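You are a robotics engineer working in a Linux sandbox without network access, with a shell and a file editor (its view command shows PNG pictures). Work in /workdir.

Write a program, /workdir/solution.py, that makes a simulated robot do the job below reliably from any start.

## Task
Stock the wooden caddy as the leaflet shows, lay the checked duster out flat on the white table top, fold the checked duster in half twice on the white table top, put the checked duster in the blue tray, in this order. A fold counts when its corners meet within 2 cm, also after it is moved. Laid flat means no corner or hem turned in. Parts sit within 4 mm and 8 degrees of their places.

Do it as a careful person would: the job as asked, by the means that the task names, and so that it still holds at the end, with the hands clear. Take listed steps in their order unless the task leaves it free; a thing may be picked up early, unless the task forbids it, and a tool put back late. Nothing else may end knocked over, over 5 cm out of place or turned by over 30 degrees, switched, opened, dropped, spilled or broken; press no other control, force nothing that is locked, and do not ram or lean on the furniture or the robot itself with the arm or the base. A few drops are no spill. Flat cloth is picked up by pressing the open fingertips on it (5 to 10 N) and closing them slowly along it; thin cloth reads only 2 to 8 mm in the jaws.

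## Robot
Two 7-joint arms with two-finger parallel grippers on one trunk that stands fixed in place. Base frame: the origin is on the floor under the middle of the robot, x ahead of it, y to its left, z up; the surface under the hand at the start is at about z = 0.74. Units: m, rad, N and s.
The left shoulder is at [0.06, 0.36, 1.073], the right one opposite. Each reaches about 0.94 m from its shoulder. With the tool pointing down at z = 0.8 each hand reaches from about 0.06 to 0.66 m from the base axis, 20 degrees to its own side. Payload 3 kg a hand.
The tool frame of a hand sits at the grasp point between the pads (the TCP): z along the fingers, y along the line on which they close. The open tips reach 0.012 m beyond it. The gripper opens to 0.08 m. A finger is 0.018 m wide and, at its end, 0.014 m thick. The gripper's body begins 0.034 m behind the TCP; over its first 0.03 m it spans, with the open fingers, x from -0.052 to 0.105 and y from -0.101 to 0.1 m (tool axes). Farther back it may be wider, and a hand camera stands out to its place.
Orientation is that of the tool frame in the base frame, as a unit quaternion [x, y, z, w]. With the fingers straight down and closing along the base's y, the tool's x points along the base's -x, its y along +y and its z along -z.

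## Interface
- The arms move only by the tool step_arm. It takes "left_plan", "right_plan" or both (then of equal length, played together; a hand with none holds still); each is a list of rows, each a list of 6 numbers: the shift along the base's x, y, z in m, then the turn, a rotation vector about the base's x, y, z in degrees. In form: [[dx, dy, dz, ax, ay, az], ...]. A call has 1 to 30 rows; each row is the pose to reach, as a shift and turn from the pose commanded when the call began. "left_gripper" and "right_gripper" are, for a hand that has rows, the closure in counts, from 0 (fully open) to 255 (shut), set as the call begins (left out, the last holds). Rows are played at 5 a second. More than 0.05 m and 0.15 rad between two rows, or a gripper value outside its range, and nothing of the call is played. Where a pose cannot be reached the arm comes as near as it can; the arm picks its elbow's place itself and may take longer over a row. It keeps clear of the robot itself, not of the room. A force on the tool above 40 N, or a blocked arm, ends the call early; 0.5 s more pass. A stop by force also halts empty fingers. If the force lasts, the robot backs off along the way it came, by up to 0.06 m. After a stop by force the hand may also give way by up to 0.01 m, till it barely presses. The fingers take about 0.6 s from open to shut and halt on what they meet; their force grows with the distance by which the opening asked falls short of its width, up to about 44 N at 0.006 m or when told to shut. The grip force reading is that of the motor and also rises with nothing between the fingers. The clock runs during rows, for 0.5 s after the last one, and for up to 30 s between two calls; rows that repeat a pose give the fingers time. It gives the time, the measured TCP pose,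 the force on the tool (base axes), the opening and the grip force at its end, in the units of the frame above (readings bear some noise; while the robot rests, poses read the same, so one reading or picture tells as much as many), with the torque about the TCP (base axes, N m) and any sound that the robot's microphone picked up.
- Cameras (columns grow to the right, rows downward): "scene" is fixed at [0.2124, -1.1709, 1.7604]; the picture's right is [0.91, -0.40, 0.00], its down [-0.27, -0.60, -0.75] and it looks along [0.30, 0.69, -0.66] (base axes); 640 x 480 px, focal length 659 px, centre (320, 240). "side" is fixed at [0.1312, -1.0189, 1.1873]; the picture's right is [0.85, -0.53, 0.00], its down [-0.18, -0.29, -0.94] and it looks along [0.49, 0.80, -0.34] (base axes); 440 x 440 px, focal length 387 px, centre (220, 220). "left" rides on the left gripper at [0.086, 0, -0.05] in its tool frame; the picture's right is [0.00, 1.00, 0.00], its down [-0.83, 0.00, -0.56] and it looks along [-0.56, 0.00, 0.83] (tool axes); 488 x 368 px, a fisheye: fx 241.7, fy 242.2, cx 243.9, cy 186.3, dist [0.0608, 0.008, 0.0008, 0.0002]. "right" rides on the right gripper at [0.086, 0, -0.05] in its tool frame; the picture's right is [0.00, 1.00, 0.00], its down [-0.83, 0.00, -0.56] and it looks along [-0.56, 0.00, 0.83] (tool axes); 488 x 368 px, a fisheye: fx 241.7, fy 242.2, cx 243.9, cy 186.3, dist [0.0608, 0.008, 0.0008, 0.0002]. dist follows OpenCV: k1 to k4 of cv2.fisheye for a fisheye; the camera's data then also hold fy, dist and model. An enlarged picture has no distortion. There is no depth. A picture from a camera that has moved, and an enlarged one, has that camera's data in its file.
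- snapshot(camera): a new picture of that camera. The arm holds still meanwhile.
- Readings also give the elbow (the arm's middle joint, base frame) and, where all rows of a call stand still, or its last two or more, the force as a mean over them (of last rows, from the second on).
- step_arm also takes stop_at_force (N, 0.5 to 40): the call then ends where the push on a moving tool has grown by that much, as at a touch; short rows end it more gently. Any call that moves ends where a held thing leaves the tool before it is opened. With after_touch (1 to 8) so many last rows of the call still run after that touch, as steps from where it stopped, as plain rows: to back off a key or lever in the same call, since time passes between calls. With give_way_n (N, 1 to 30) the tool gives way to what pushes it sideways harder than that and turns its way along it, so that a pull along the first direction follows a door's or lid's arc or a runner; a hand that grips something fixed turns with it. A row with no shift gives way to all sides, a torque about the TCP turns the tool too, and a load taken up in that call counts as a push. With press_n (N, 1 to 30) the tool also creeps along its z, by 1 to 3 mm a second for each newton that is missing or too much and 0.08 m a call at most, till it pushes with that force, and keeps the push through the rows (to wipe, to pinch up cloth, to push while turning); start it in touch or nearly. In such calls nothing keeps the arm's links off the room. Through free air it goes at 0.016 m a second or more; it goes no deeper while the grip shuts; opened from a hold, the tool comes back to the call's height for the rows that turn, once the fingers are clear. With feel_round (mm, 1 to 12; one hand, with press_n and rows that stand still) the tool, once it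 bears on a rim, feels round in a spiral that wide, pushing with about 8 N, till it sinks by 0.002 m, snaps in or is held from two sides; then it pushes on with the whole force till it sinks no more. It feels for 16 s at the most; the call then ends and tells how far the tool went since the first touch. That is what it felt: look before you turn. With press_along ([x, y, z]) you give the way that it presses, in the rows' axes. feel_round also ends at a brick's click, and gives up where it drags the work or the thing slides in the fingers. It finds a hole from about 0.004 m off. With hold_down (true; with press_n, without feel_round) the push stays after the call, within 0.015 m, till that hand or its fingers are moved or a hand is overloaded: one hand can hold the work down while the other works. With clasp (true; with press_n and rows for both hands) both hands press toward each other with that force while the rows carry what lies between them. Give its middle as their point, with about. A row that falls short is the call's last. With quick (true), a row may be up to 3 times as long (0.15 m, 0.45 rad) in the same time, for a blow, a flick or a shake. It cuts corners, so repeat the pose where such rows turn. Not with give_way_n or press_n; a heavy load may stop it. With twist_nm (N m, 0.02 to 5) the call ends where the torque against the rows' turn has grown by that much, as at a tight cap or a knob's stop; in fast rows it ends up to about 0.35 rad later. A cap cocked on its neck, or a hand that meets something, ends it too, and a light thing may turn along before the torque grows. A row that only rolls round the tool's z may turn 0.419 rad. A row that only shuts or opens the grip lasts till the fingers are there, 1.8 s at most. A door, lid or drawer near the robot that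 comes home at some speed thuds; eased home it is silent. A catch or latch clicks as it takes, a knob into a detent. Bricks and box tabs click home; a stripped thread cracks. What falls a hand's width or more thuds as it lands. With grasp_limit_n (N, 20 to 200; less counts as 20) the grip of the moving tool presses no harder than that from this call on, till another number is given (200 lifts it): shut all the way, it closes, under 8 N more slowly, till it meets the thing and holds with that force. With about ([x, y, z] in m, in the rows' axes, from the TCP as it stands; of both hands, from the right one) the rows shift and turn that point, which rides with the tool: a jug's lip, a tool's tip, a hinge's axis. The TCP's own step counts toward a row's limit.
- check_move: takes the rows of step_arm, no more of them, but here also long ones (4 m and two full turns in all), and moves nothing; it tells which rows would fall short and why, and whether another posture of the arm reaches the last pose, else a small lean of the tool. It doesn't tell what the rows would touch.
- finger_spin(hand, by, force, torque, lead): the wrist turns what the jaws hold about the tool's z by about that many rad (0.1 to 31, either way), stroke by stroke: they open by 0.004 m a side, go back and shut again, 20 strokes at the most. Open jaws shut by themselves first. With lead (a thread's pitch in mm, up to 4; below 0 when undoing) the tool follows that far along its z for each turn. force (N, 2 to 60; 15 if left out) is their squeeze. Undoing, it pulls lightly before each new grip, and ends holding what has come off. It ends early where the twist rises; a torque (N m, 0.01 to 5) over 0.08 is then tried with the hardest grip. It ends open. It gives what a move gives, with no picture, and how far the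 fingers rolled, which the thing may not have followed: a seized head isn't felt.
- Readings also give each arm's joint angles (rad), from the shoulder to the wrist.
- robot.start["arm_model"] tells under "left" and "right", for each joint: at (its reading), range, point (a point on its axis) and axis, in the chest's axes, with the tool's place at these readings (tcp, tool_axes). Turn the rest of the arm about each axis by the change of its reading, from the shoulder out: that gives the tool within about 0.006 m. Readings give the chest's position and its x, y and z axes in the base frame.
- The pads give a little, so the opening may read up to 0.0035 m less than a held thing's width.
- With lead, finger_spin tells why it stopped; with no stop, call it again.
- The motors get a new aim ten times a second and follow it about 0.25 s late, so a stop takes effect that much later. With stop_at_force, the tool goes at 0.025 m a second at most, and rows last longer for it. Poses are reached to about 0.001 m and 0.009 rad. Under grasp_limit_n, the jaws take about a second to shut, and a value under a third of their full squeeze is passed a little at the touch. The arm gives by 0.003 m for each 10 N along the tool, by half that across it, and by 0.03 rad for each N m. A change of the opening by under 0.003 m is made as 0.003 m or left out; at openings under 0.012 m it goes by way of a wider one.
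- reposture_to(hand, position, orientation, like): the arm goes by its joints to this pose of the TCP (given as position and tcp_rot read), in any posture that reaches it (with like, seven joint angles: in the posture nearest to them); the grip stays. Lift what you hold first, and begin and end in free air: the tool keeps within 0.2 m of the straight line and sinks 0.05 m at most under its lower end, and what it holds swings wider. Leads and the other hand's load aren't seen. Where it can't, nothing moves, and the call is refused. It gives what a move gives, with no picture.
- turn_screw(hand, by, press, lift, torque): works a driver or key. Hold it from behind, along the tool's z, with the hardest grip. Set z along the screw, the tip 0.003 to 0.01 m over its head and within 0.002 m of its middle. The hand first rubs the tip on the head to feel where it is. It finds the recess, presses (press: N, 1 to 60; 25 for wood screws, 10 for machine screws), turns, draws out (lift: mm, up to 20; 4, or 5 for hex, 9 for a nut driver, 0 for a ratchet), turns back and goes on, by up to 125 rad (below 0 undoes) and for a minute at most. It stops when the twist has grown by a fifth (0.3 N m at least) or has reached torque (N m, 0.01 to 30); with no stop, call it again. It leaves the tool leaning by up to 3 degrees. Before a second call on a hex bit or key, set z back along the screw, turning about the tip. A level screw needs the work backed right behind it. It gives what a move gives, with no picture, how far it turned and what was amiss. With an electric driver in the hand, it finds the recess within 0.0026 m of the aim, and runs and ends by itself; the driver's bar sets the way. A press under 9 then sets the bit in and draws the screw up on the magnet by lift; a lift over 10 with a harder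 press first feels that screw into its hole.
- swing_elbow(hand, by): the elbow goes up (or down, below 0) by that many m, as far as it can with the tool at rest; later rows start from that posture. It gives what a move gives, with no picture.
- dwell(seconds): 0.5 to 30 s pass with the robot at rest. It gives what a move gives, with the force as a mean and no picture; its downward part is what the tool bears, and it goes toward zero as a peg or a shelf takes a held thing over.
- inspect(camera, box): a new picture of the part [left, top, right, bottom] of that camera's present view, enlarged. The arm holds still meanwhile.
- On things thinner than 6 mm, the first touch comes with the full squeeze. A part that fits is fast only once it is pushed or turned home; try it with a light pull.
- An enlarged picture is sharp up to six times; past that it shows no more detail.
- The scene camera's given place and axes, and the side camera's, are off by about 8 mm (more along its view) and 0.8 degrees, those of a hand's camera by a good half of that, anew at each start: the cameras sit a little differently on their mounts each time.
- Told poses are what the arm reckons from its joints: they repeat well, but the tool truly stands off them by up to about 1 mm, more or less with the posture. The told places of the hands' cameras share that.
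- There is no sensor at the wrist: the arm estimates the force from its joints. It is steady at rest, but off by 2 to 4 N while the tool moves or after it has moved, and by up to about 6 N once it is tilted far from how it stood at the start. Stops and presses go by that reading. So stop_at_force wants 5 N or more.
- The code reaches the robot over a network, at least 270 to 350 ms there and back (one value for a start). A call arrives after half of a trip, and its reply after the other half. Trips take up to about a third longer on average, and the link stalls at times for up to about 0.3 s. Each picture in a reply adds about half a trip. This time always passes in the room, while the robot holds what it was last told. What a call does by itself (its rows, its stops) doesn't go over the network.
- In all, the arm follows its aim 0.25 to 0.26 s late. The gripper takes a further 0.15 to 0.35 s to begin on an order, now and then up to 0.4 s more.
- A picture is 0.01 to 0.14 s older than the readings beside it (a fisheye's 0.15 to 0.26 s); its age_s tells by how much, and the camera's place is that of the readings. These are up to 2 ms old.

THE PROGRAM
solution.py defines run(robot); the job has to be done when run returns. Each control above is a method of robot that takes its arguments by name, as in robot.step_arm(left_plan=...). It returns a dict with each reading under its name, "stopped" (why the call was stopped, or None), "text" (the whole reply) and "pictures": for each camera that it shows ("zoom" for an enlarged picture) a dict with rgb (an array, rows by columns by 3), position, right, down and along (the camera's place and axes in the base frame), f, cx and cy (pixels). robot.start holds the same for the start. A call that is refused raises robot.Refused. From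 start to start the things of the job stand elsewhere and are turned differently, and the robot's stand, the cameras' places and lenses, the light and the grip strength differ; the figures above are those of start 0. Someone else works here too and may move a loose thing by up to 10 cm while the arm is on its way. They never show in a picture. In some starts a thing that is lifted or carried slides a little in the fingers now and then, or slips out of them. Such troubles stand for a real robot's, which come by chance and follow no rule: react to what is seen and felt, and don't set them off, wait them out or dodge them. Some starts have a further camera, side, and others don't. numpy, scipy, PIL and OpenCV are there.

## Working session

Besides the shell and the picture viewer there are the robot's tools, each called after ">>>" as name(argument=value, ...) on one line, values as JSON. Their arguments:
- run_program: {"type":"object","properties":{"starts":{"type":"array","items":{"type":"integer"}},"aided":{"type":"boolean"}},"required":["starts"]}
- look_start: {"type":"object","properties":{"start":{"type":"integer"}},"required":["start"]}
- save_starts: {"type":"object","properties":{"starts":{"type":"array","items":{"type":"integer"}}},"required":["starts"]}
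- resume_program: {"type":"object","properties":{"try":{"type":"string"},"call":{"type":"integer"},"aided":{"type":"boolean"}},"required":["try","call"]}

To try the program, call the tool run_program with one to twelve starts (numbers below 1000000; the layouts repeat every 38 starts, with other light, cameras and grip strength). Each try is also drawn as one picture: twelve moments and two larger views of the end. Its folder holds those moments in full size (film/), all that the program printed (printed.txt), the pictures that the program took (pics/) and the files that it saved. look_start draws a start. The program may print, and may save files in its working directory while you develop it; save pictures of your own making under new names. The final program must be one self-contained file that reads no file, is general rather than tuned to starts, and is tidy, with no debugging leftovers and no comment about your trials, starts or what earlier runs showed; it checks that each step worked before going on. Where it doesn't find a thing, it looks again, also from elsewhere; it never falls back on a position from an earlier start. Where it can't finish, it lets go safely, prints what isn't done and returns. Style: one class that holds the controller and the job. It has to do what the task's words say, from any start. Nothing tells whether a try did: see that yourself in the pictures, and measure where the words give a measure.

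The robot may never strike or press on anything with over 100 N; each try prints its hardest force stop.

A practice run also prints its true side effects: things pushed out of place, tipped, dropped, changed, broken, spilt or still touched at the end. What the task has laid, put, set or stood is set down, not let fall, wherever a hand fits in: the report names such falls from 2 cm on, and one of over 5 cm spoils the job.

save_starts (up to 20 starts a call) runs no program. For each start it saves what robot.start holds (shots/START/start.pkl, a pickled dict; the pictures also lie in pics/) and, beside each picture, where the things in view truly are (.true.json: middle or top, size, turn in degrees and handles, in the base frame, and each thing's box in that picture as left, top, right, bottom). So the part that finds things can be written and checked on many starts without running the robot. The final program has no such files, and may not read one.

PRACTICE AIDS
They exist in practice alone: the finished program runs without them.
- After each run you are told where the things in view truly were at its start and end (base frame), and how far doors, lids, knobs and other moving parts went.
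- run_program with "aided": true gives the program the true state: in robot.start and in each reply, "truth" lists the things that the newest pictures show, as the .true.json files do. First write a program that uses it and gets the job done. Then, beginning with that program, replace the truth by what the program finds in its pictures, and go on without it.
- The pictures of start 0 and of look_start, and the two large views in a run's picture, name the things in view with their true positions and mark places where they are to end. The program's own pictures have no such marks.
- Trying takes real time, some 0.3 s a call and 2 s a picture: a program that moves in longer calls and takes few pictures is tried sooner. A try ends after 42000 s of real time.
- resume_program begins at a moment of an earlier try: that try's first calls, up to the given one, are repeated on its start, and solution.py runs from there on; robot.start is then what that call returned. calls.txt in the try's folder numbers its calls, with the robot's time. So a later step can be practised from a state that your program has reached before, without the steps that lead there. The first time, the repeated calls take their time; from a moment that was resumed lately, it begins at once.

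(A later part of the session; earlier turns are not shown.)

View /workdir/view/a.png

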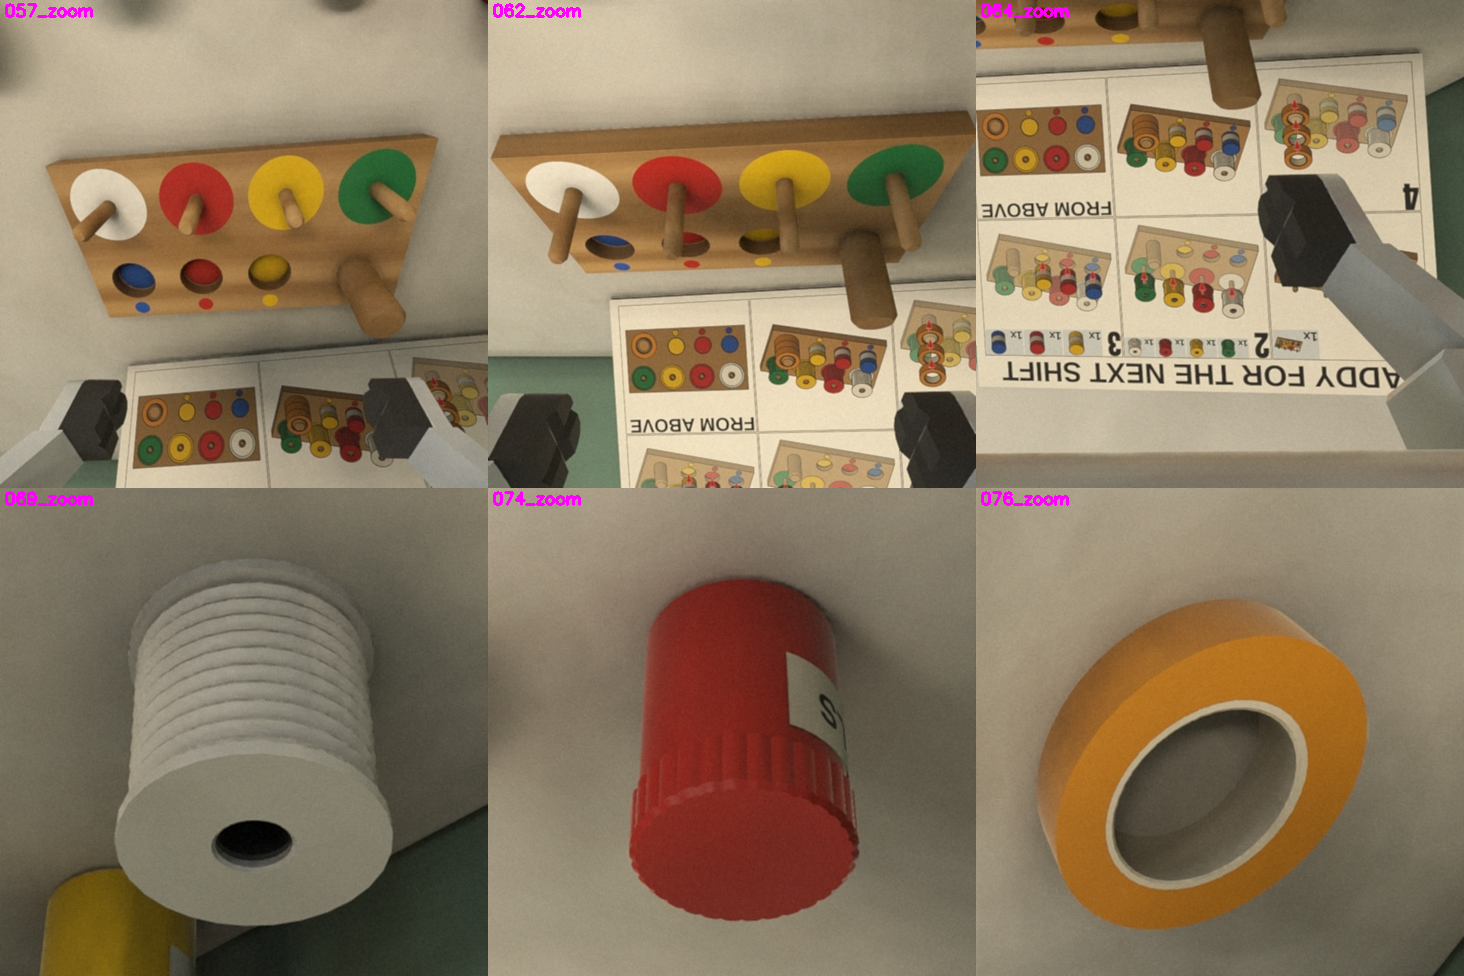

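```bash
cd /workdir && ls . src dev tools runs && cat src/a_head.py src/b_geometry.py
```

```text
.:
dev
pics
runs
shots
solution.py
src
start0
tools
view

dev:
base.py
cam.py
e1.py
e10.py
e11.py
e12.py
e2.py
e3.py
e4.py
e5.py
e6.py
e7.py
e8.py
e9.py
h.py
hook.py
kin.py
r1.py
r2.py

runs:
003_start0
004_start0
005_start20
005_start5
006_start1
006_start14
006_start21
006_start4
006_start7
006_start8
007_start35
007_start9
008_start13
009_start13
009_start2
009_start21
009_start34
010_start34
011_start34
012_start34
013_start34
014_start34
015_start34
016_start34
017_start0
017_start10
017_start18
017_start27
017_start35
017_start9
018_start0
018_start149
018_start18

src:
a_head.py
b_geometry.py
c_control.py
d_see.py

tools:
build.sh
layouts.py
lib.py
mont.py
show.py
truth.py
use.sh
"""Stock the caddy, lay the duster flat, fold it twice and put it in the tray.

Lengths are in metres and angles in radians, in the base frame unless said
otherwise. A pose is a 4 x 4 matrix; a place on the table is (x, y, yaw).
"""
import itertools

import cv2
import numpy as np
from scipy import ndimage
from scipy.optimize import least_squares
from scipy.spatial.transform import Rotation

HANDS = ("left", "right")
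OTHER = {"left": "right", "right": "left"}
SIDE = {"left": 1.0, "right": -1.0}
FULL_OPEN = 0.08
CAMERA_SEAT = np.array([0.086, 0.0, -0.05])

TABLE_Z = 0.74
TABLE_HALF = np.array([0.34, 0.6725])
WALL_GAP = 0.012
TRAY_HALF = np.array([0.145, 0.1175])
TRAY_HEIGHT = 0.035
TRAY_FLOOR = 0.004
LEAFLET_HALF_WIDTH = 0.21
LEAFLET_HEIGHT = 0.265
LEAFLET_SETBACK = 0.096
LEAFLET_DEPTH = 0.193


def unit(vector):
    """The vector (or each vector of an array) scaled to length one."""
    vector = np.asarray(vector, float)
    return vector / np.maximum(np.linalg.norm(vector, axis=-1, keepdims=True), 1e-12)


def length(vector):
    """The length of a vector, or of each vector of an array."""
    return np.linalg.norm(vector, axis=-1)


def heading(angle):
    """The level unit vector of a yaw angle."""
    return np.stack([np.cos(angle), np.sin(angle)], -1)


def bearing(vector):
    """The yaw angle of a level vector."""
    vector = np.asarray(vector)
    return np.arctan2(vector[..., 1], vector[..., 0])


def leftward(vector):
    """A level vector turned by a quarter turn to the left."""
    return np.stack([-vector[..., 1], vector[..., 0]], -1)


def wrap(angle):
    """The angle brought into -pi to pi."""
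    return (angle + np.pi) % (2 * np.pi) - np.pi


def at_height(xy, z):
    """Level points with a height added."""
    xy = np.asarray(xy, float)[..., :2]
    return np.concatenate([xy, np.broadcast_to(z, xy.shape[:-1])[..., None]], -1)


def to_base(place, points):
    """Points given in the frame of a place (or of many places), in the base frame."""
    place, points = np.asarray(place, float), np.asarray(points, float)
    ahead = heading(place[..., 2])
    xy = place[..., :2] + points[..., :1] * ahead + points[..., 1:2] * leftward(ahead)
    return xy if points.shape[-1] == 2 else at_height(xy, points[..., 2])


def to_local(place, points):
    """Level points of the base frame, in the frame of a place."""
    place = np.asarray(place, float)
    offset, ahead = np.asarray(points)[..., :2] - place[..., :2], heading(place[..., 2])
    return np.stack([(offset * ahead).sum(-1), (offset * leftward(ahead)).sum(-1)], -1)


def rigid(rotation, position):
    """The pose with this rotation matrix and position."""
    result = np.eye(4)
    result[:3, :3], result[:3, 3] = rotation, position
    return result


def transform(frame, points):
    """Points carried along by a pose."""
    return np.asarray(points) @ frame[:3, :3].T + frame[:3, 3]


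def tool_pose(position, yaw=0.0, lean=(0.0, 0.0)):
    """A hand with its fingers down, its camera facing yaw and its jaws closing across that.

    lean is a level vector: the fingers point that way, tilted by its length.
    """
    tilt = Rotation.from_rotvec([lean[1], -lean[0], 0.0]) * Rotation.from_rotvec([0.0, 0.0, yaw])
    return rigid(tilt.as_matrix() @ np.diag([-1.0, 1.0, -1.0]), position)


def camera_pose(eye, yaw, lean):
    """The tool pose, turned as in tool_pose, that has the hand's camera at eye."""
    pose = tool_pose(eye, yaw, lean)
    return rigid(pose[:3, :3], transform(pose, -CAMERA_SEAT))


def shifted(pose, up=0.0, level=(0.0, 0.0)):
    """The pose moved upward and along a level vector."""
    return rigid(pose[:3, :3], pose[:3, 3] + [level[0], level[1], up])


def turn_between(first, second):
    """The rotation vectors that take the first poses' axes to the second's."""
    change = second[..., :3, :3] @ np.swapaxes(first[..., :3, :3], -1, -2)
    return Rotation.from_matrix(change.reshape(-1, 3, 3)).as_rotvec().reshape(change.shape[:-1])


def subdivide(paths, step, swing):
    """Paths (per hand: alternatives x waypoints) cut into short moves that keep in step."""
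    pieces = {hand: [path[:, :1]] for hand, path in paths.items()}
    for k in range(1, next(iter(paths.values())).shape[1]):
        legs = {hand: (path[:, k, :3, 3] - path[:, k - 1, :3, 3], turn_between(path[:, k - 1], path[:, k]))
                for hand, path in paths.items()}
        count = 1 + int(max(max(length(shift).max() / step, length(turn).max() / swing)
                            for shift, turn in legs.values()))
        for hand, (shift, turn) in legs.items():
            for share in np.arange(1, count + 1) / count:
                poses = paths[hand][:, k - 1].copy()
                poses[:, :3, :3] = Rotation.from_rotvec(share * turn).as_matrix() @ poses[:, :3, :3]
                poses[:, :3, 3] += share * shift
                pieces[hand].append(poses[:, None])
    return {hand: np.concatenate(poses, 1) for hand, poses in pieces.items()}


def block(place, half, top, radius=0.0):
    """An obstacle: a box with rounded upright edges that stands on the floor."""
    return np.array([*place, *half, radius, top], float)


def side_gap(obstacle, points):
    """The level distance of points from an obstacle, below zero inside it."""
    beyond = np.abs(to_local(obstacle[:3], points)) - obstacle[3:5]
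    return length(np.maximum(beyond, 0)) + np.minimum(beyond.max(-1), 0) - obstacle[5]


def gap(obstacles, points):
    """The distance of points from the nearest obstacle, below zero inside one."""
    least = np.full(points.shape[:-1], 1.0)
    for obstacle in obstacles:
        near = points[..., 2] < obstacle[6] + 0.12
        aside, above = side_gap(obstacle, points[near]), points[near][:, 2] - obstacle[6]
        distance = np.hypot(np.maximum(aside, 0), np.maximum(above, 0)) + np.minimum(np.maximum(aside, above), 0)
        least[near] = np.minimum(least[near], distance)
    return least


def rectangle(half):
    """The corners of a rectangle about the origin, anticlockwise."""
    return np.array([[1, 1], [-1, 1], [-1, -1], [1, -1]]) * np.asarray(half, float)


def grid(*axes):
    """All combinations of the values on the axes, one a row."""
    return np.stack(np.meshgrid(*axes, indexing="ij"), -1).reshape(-1, len(axes))


def project(view, points):
    """The pixels at which a view shows points."""
    local = (np.asarray(points) - view["frame"][:3, 3]) @ view["frame"][:3, :3]
    if view["dist"] is None:
        scale = 1 / np.maximum(local[..., 2], 1e-4)
    else:
        radius = np.maximum(np.hypot(local[..., 0], local[..., 1]), 1e-9)
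        angle = np.arctan2(radius, local[..., 2])
        scale = angle * np.polyval([*view["dist"][::-1], 1.0], angle ** 2) / radius
    return view["centre"] + view["focal"] * local[..., :2] * scale[..., None]


def sight_lines(view, pixels):
    """The directions in which a view's pixels look."""
    flat = (np.asarray(pixels, float) - view["centre"]) / view["focal"]
    if view["dist"] is None:
        local = unit(at_height(flat, 1.0))
    else:
        angles = np.linspace(0, 1.6, 800)
        angle = np.interp(length(flat), angles * np.polyval([*view["dist"][::-1], 1.0], angles ** 2), angles)
        local = at_height(unit(flat) * np.sin(angle)[..., None], np.cos(angle))
    return local @ view["frame"][:3, :3].T


def sample(view, points, image=None):
    """What a view (or an image made of it) shows at points; NaN where they are hidden."""
    image = view["image"] if image is None else image
    pixels = project(view, points).astype(np.float32)
    count = pixels.size // 2
    rows = np.resize(pixels, (count // 1024 + 1, 1024, 2))
    values = cv2.remap(image, rows, None, cv2.INTER_LINEAR, borderValue=(np.nan,) * 4)
    return values.reshape(-1, *image.shape[2:])[:count].reshape(*pixels.shape[:-1], *image.shape[2:])


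def level_grid(centre, reach, step, z):
    """A square raster of points about a centre; columns run along x and rows along y."""
    ticks = np.arange(-round(reach / step), round(reach / step) + 1) * step
    return at_height(np.stack(np.meshgrid(ticks, ticks), -1) + np.asarray(centre)[:2], z)


def lightness(image):
    """High on the table and on most things on it, low on the green walls and the dark floor."""
    red, green, blue = np.moveaxis(np.log(image + 8), -1, 0)
    return np.maximum(red, blue) - 5 * np.clip(np.minimum(green - red, 3 * (green - blue)), 0, 0.2)


def blueness(image):
    """High on what is blue."""
    return 2 * np.clip(np.log((image[..., 2] + 8) / (image[..., :2].max(-1) + 8)), 0, 0.5)
```

```bash
cd /workdir && cat src/c_control.py
```

```text
class Job:
    """The controller of the two arms, and the job that it does.

    A step that cannot go on raises RuntimeError; its caller tries again or gives up.
    """

    def __init__(self, robot):
        self.robot = robot
        self.readings = dict(robot.start)
        self.arms = {hand: self.arm_model(hand) for hand in HANDS}
        self.aim = {hand: self.pose(hand) for hand in HANDS}
        self.mount = {hand: np.eye(4) for hand in HANDS}
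        self.rest, self.gains, self.saved = {}, {}, {}
        self.table = self.tray = self.leaflet = self.caddy = None
        self.parts = []

    # ------------------------------------------------------------ readings and moves

    def pose(self, hand):
        """The measured pose of a hand."""
        return rigid(Rotation.from_quat(self.readings[hand + "_tcp_rot"]).as_matrix(),
                     self.readings[hand + "_position"])

    def joints(self, hand):
        """The measured joint angles of an arm."""
        return np.array(self.readings[hand + "_joint angles"], float)

    def opening(self, hand):
        """The measured gap between a hand's pads."""
        return float(self.readings[hand + "_gripper_width"])

    def order(self, control, **arguments):
        """Call one of the robot's controls and keep its readings."""
        try:
            reply = getattr(self.robot, control)(**arguments)
        except self.robot.Refused as refusal:
            raise RuntimeError(f"{control} was refused: {refusal}") from refusal
        self.readings.update(reply)
        return reply

    def move(self, paths, step=0.04, settle=0, opening=None, **options):
        """Take hands along straight lines through their waypoints, in step.

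        Returns whether a touch ended the move. Without options that ask for
        touch, a stop or a missed goal raises RuntimeError.
        """
        rows = subdivide({hand: np.array([[self.aim[hand], *path, *path[-1:] * settle]])
                          for hand, path in paths.items()}, step, 0.14)
        for first in range(1, next(iter(rows.values())).shape[1], 30):
            arguments = dict(options)
            for hand in paths:
                poses, start = rows[hand][0, first:first + 30], self.aim[hand]
                arguments[hand + "_plan"] = np.hstack([poses[:, :3, 3] - start[:3, 3],
                                                       np.degrees(turn_between(start, poses))]).tolist()
                if opening is not None:
                    arguments[hand + "_gripper"] = int(round(255 * (1 - opening / FULL_OPEN)))
            reply = self.order("step_arm", **arguments)
            short = "out of reach" in reply["text"]
            for hand in paths:
                strayed = reply["stopped"] or short or "press_n" in options
                self.aim[hand] = self.pose(hand) if strayed else rows[hand][0, first:first + 30][-1]
            if short or (reply["stopped"] and not {"stop_at_force", "press_n"} & set(options)):
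                raise RuntimeError(reply["stopped"] or "a pose was out of reach")
            if reply["stopped"]:
                return True
        return False

    def set_jaws(self, hands, opening, **options):
        """Open or shut the jaws of hands that stay where they are."""
        self.move({hand: [self.aim[hand]] for hand in hands}, opening=opening, **options)

    def travel(self, hand, goal):
        """Take an arm through free air to the joint angles goal, if need be by a detour."""
        start = self.joints(hand)
        if np.abs(goal - start).max() < 0.02:
            return
        ends = np.array([start, goal])
        routes = [[]]
        for rise in (0.07, 0.16):
            raised = np.array([shifted(pose, rise) for pose in self.flange(hand, ends)])
            above = self.solve(hand, ends, raised, 8)[0]
            routes += [[above[0]], [above[1]], [above[0], above[1]]]
        if hand in self.rest:
            routes += [[self.rest[hand]], [above[0], self.rest[hand], above[1]]]
        rooms = [self.route_room(hand, [start, *route, goal]) for route in routes]
        wanted = min(0.025, max(rooms) - 0.002)
        if max(rooms) < min(0.002, self.route_room(hand, [start, start]) - 0.002):
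            raise RuntimeError(f"the {hand} arm has no free way")
        for posture in [*next(route for route, room in zip(routes, rooms) if room >= wanted), goal]:
            self.reposture(hand, posture)

    def reposture(self, hand, posture):
        """Turn an arm's joints evenly to a posture, in two legs if the tool would swing wide."""
        joints = np.linspace(self.joints(hand), posture, 13)
        poses = self.flange(hand, joints)
        tips = poses[:, :3, 3]
        if (min(tips[[0, -1], 2]) - tips[:, 2].min() > 0.035
                or length(tips - np.linspace(tips[0], tips[-1], 13)).max() > 0.15):
            self.reposture(hand, joints[6])
        reply = self.order("reposture_to", hand=hand, position=tips[-1].tolist(), like=posture.tolist(),
                           orientation=Rotation.from_matrix(poses[-1, :3, :3]).as_quat().tolist())
        self.aim[hand] = self.pose(hand) if reply["stopped"] else poses[-1]
        if reply["stopped"]:
            raise RuntimeError(reply["stopped"])

    def park(self, hand):
        """Draw an arm back to its own side, clear of the work."""
        if hand not in self.rest:
            shoulder, side = self.arms[hand]["points"][0, :2], SIDE[hand]
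            choices = [(abs(swing - 0.6) + 4 * reach,
                        [tool_pose(at_height(shoulder + reach * heading(side * swing), TABLE_Z + 0.3), side * swing)])
                       for swing in np.arange(-0.6, 0.9, 0.15) for reach in (0.33, 0.39)]
            found = self.plan({hand: choices}, margin=0.04)
            if found is None:
                raise RuntimeError(f"the {hand} arm has no place to wait")
            self.rest[hand] = found[hand]["posture"]
        self.travel(hand, self.rest[hand])

    # ------------------------------------------------------------ arm model and planning

    def arm_model(self, hand):
        """The joints of an arm in the base frame, and balls that fill its links."""
        told = self.robot.start["arm_model"][hand]
        chest = rigid(np.transpose(self.robot.start["chest axes"]), self.robot.start["chest position"])
        points, axes = transform(chest, told["point"]), unit(np.array(told["axis"]) @ chest[:3, :3].T)
        tool = chest @ rigid(Rotation.from_matrix(np.transpose(told["tool_axes"])).as_matrix(), told["tcp"])
        upper = unit(points[2] - points[1])
        fore = axes[4] * np.sign(axes[4] @ (points[4] - points[3]))
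        inward, fingers = -SIDE[hand] * axes[5], tool[:3, 2]
        hub = tool[:3, 3] + fingers * ((points[5] - tool[:3, 3]) @ fingers)
        balls = [(2, points[1] + along * upper, 0.06) for along in (0.12, 0.22)]
        balls += [(3, points[3] + across * axes[3], 0.057) for across in (-0.06, 0.0, 0.06)]
        balls += [(4, points[4] - back * fore + across * inward, radius) for back, across, radius in (
            (0.29, 0.0, 0.06), (0.22, 0.0, 0.06), (0.17, 0.045, 0.05), (0.12, 0.075, 0.038),
            (0.07, 0.085, 0.038), (0.0, 0.08, 0.052), (0.0, 0.04, 0.05), (0.0, -0.005, 0.05))]
        balls += [(5, hub + along * fingers, 0.047) for along in (-0.035, 0.0, 0.04, 0.075)]
        low, high = np.transpose(told["range"])
        return {"zero": np.array(told["at"]), "low": low + 0.04, "high": high - 0.04, "points": points, "axes": axes,
                "tool": tool, "links": np.array([ball[0] for ball in balls]),
                "balls": np.array([[*ball[1], ball[2]] for ball in balls])}

    @staticmethod
    def gripper_balls(opening):
        """Balls (x, y, z, radius in the tool frame) that fill the gripper; the fingers come first."""
        fingers = [(0.0, side * (opening / 2 + out), z, radius)
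                   for out, z, radius in ((0.007, 0.004, 0.0085), (0.008, -0.008, 0.009),
                                          (0.013, -0.02, 0.01), (0.016, -0.032, 0.012)) for side in (-1, 1)]
        body = [(0.0, y, -0.057, 0.023) for y in np.linspace(-0.081, 0.081, 9)]
        body += [(0.0, y, -0.09, 0.026) for y in np.linspace(-0.078, 0.078, 5)]
        fittings = [(-0.034, 0.0, -0.064, 0.024), (0.089, 0.0, -0.067, 0.021), (0.056, 0.0, -0.087, 0.014),
                    (-0.048, 0.048, -0.135, 0.026), (-0.048, -0.048, -0.135, 0.026)]
        return np.array(fingers + body + fittings)

    def link_frames(self, hand, joints):
        """How each link has moved from the model's posture, for rows of joint angles."""
        arm = self.arms[hand]
        turns = (joints - arm["zero"])[..., None] * arm["axes"]
        frames = np.zeros((len(joints), 7, 4, 4))
        frames[..., :3, :3] = Rotation.from_rotvec(turns.reshape(-1, 3)).as_matrix().reshape(-1, 7, 3, 3)
        frames[..., :3, 3] = arm["points"] - np.einsum("nkij,kj->nki", frames[..., :3, :3], arm["points"])
        frames[..., 3, 3] = 1
        for k in range(1, 7):
            frames[:, k] = frames[:, k - 1] @ frames[:, k]
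        return frames

    def flange(self, hand, joints):
        """The tool poses for rows of joint angles."""
        return self.link_frames(hand, joints)[:, 6] @ self.arms[hand]["tool"]

    def body(self, hand, joints, opening):
        """Centres (per row of joint angles) and radii of the balls of gripper and arm."""
        arm, gripper = self.arms[hand], self.gripper_balls(opening)
        centres = np.vstack([transform(arm["tool"], gripper[:, :3]), arm["balls"][:, :3]])
        frames = self.link_frames(hand, joints)[:, np.r_[np.full(len(gripper), 6), arm["links"]], :3]
        return (np.einsum("nkij,kj->nki", frames[..., :3], centres) + frames[..., 3],
                np.r_[gripper[:, 3], arm["balls"][:, 3]])

    def solve(self, hand, joints, goals, rounds):
        """Move rows of joint angles by the least change toward poses; also tells which get there."""
        arm = self.arms[hand]
        for remaining in range(rounds, -1, -1):
            frames = self.link_frames(hand, joints)
            tools = frames[:, 6] @ arm["tool"]
            error = np.hstack([goals[:, :3, 3] - tools[:, :3, 3], 0.3 * turn_between(tools, goals)])
            if remaining == 0 or np.abs(error).max() < 1e-5:
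                break
            axes = np.einsum("nkij,kj->nki", frames[..., :3, :3], arm["axes"])
            points = np.einsum("nkij,kj->nki", frames[..., :3, :3], arm["points"]) + frames[..., :3, 3]
            rates = np.concatenate([np.cross(axes, tools[:, None, :3, 3] - points), 0.3 * axes], 2)
            normal = rates.transpose(0, 2, 1) @ rates + 1e-4 * np.eye(6)
            change = (rates @ np.linalg.solve(normal, error[..., None]))[..., 0]
            change /= np.maximum(np.abs(change).max(1, keepdims=True) / 0.5, 1)
            joints = np.clip(joints + change, arm["low"], arm["high"])
        wrist = frames[:, 4, :3, :3] @ arm["points"][4] + frames[:, 4, :3, 3]
        return joints, (length(error) < 0.001) & (length(wrist - arm["points"][0]) < 0.711)

    def obstacles(self, without=None):
        """All that the arms must keep off but the table top; without is a part to leave out."""
        found = [block([*to_base(self.table, way * (TABLE_HALF + WALL_GAP + 2)), self.table[2]], (2, 2), 3.0)
                 for way in np.eye(2)]
        if self.leaflet is None:
            found.append(block([*to_base(self.table, [0.22, 0]), self.table[2]], (0.12, TABLE_HALF[1]),
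                               TABLE_Z + LEAFLET_HEIGHT))
        for share in np.linspace(0, 1, 8, endpoint=False) if self.leaflet is not None else ():
            front = share * LEAFLET_SETBACK
            found.append(block([*to_base(self.leaflet, [(front + LEAFLET_DEPTH) / 2, 0]), self.leaflet[2]],
                               ((LEAFLET_DEPTH - front) / 2, LEAFLET_HALF_WIDTH),
                               TABLE_Z + (share + 0.125) * LEAFLET_HEIGHT))
        for way in np.vstack([np.eye(2), -np.eye(2)]) if self.tray is not None else ():
            found.append(block([*to_base(self.tray, way * (TRAY_HALF - 0.002)), self.tray[2]],
                               np.where(way, 0.002, TRAY_HALF), TABLE_Z + TRAY_HEIGHT))
        return found + self.caddy_obstacles(without)

    def room(self, centres, radii, obstacles):
        """How far rows of balls keep from obstacles and, the fingers apart, from the table."""
        over_table = (centres[..., 8:, 2] - radii[8:]).min(-1) - TABLE_Z
        return np.minimum((gap(obstacles, centres) - radii).min(-1), over_table)

    @staticmethod
    def room_between(first, second):
        """How far two arms, each given as centres and radii, keep apart beyond what the robot demands."""
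        distance = length(first[0][..., :, None, :] - second[0][..., None, :, :])
        return (distance - first[1][:, None] - second[1]).min((-1, -2)) - 0.025

    def idle_body(self, hand):
        """The balls of an arm as it stands."""
        return self.body(hand, self.joints(hand)[None], self.opening(hand))

    def route_room(self, hand, postures):
        """The least room on a way by the joints through postures."""
        joints = np.vstack([np.linspace(start, end, 24) for start, end in zip(postures, postures[1:])])
        centres, radii = body = self.body(hand, joints, self.opening(hand))
        return min(self.room(*body, self.obstacles()).min(), (centres[..., 2] - radii).min() - TABLE_Z,
                   self.room_between(body, self.idle_body(OTHER[hand])).min())

    def trace(self, hand, paths, elbows):
        """The joint angles along finely cut paths, and which of the paths the arm can follow."""
        side, first = SIDE[hand], paths[:, 0]
        toward = bearing(first[:, :2, 3] - 0.2 * first[:, :2, 2] - self.arms[hand]["points"][0, :2])
        roll = side * (bearing(first[:, :2, 1] - leftward(first[:, :2, 0])) - np.pi / 2 - toward)
        middle = (self.arms[hand]["low"][6] + self.arms[hand]["high"][6]) / 2
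        joints = np.tile([0.0, 0.4, 0.0, 1.9, 0.0, 0.9, 0.0], (len(paths), 1))
        joints[:, 0], joints[:, 2] = -side * toward - 0.8 * elbows, elbows
        joints[:, 6] = middle + wrap(roll - middle)
        joints, able = self.solve(hand, joints, first, 14)
        course = np.repeat(joints[:, None], paths.shape[1], 1)
        for k in range(1, paths.shape[1]):
            live = np.flatnonzero(able)
            if len(live):
                course[live, k], able[live] = self.solve(hand, course[live, k - 1], paths[live, k], 3)
        return course, able

    def plan(self, choices, opening=FULL_OPEN, margin=0.01, obstacles=None):
        """The cheapest of each hand's (cost, waypoints) choices that the arms can follow together.

        Gives, per hand, the choice's index, path, cost and starting posture, or None.
        """
        obstacles = self.obstacles() if obstacles is None else obstacles
        fine = subdivide({hand: np.array([path for _, path in options]) for hand, options in choices.items()},
                         0.06, 0.35)
        ranked = {}
        for hand, options in choices.items():
            index, elbows = np.tile(np.arange(len(options)), 3), np.repeat([0.0, -0.7, 0.7], len(options))
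            course, able = self.trace(hand, fine[hand][index], elbows)
            if not able.any():
                return None
            course, index, elbows = course[able], index[able], elbows[able]
            centres, radii = self.body(hand, course.reshape(-1, 7), opening)
            centres = centres.reshape(*course.shape[:2], -1, 3)
            room = self.room(centres, radii, obstacles).min(1)
            cost = (np.array([options[i][0] for i in index]) + 0.2 * np.abs(elbows)
                    + 40 * np.maximum(margin + 0.012 - room, 0) + 0.02 * length(course[:, 0] - self.joints(hand)))
            ranked[hand] = [{"index": index[i], "path": options[index[i]][1], "cost": cost[i],
                             "posture": course[i, 0], "body": (centres[i], radii)}
                            for i in np.argsort(cost) if room[i] >= margin][:40]
        for picks in sorted(itertools.product(*ranked.values()), key=lambda ps: sum(p["cost"] for p in ps)):
            bodies = [pick["body"] for pick in picks]
            idle = OTHER[next(iter(choices))]
            if len(picks) == 1:
                bodies.append(self.body(idle, self.rest.get(idle, self.joints(idle))[None], FULL_OPEN))
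            if self.room_between(*[(c[:1], r) for c, r in bodies]).min() > 0.005 \
                    and self.room_between(*bodies).min() > 0.005:
                return dict(zip(choices, picks))
        return None

    def take_up(self, plan):
        """Bring the arms to the start of a plan; an arm that has no part in it waits aside."""
        for hand in HANDS:
            if hand not in plan:
                self.park(hand)
        for hand in sorted(plan, key=lambda h: -self.route_room(h, [self.joints(h), plan[h]["posture"]])):
            self.travel(hand, plan[hand]["posture"])
```

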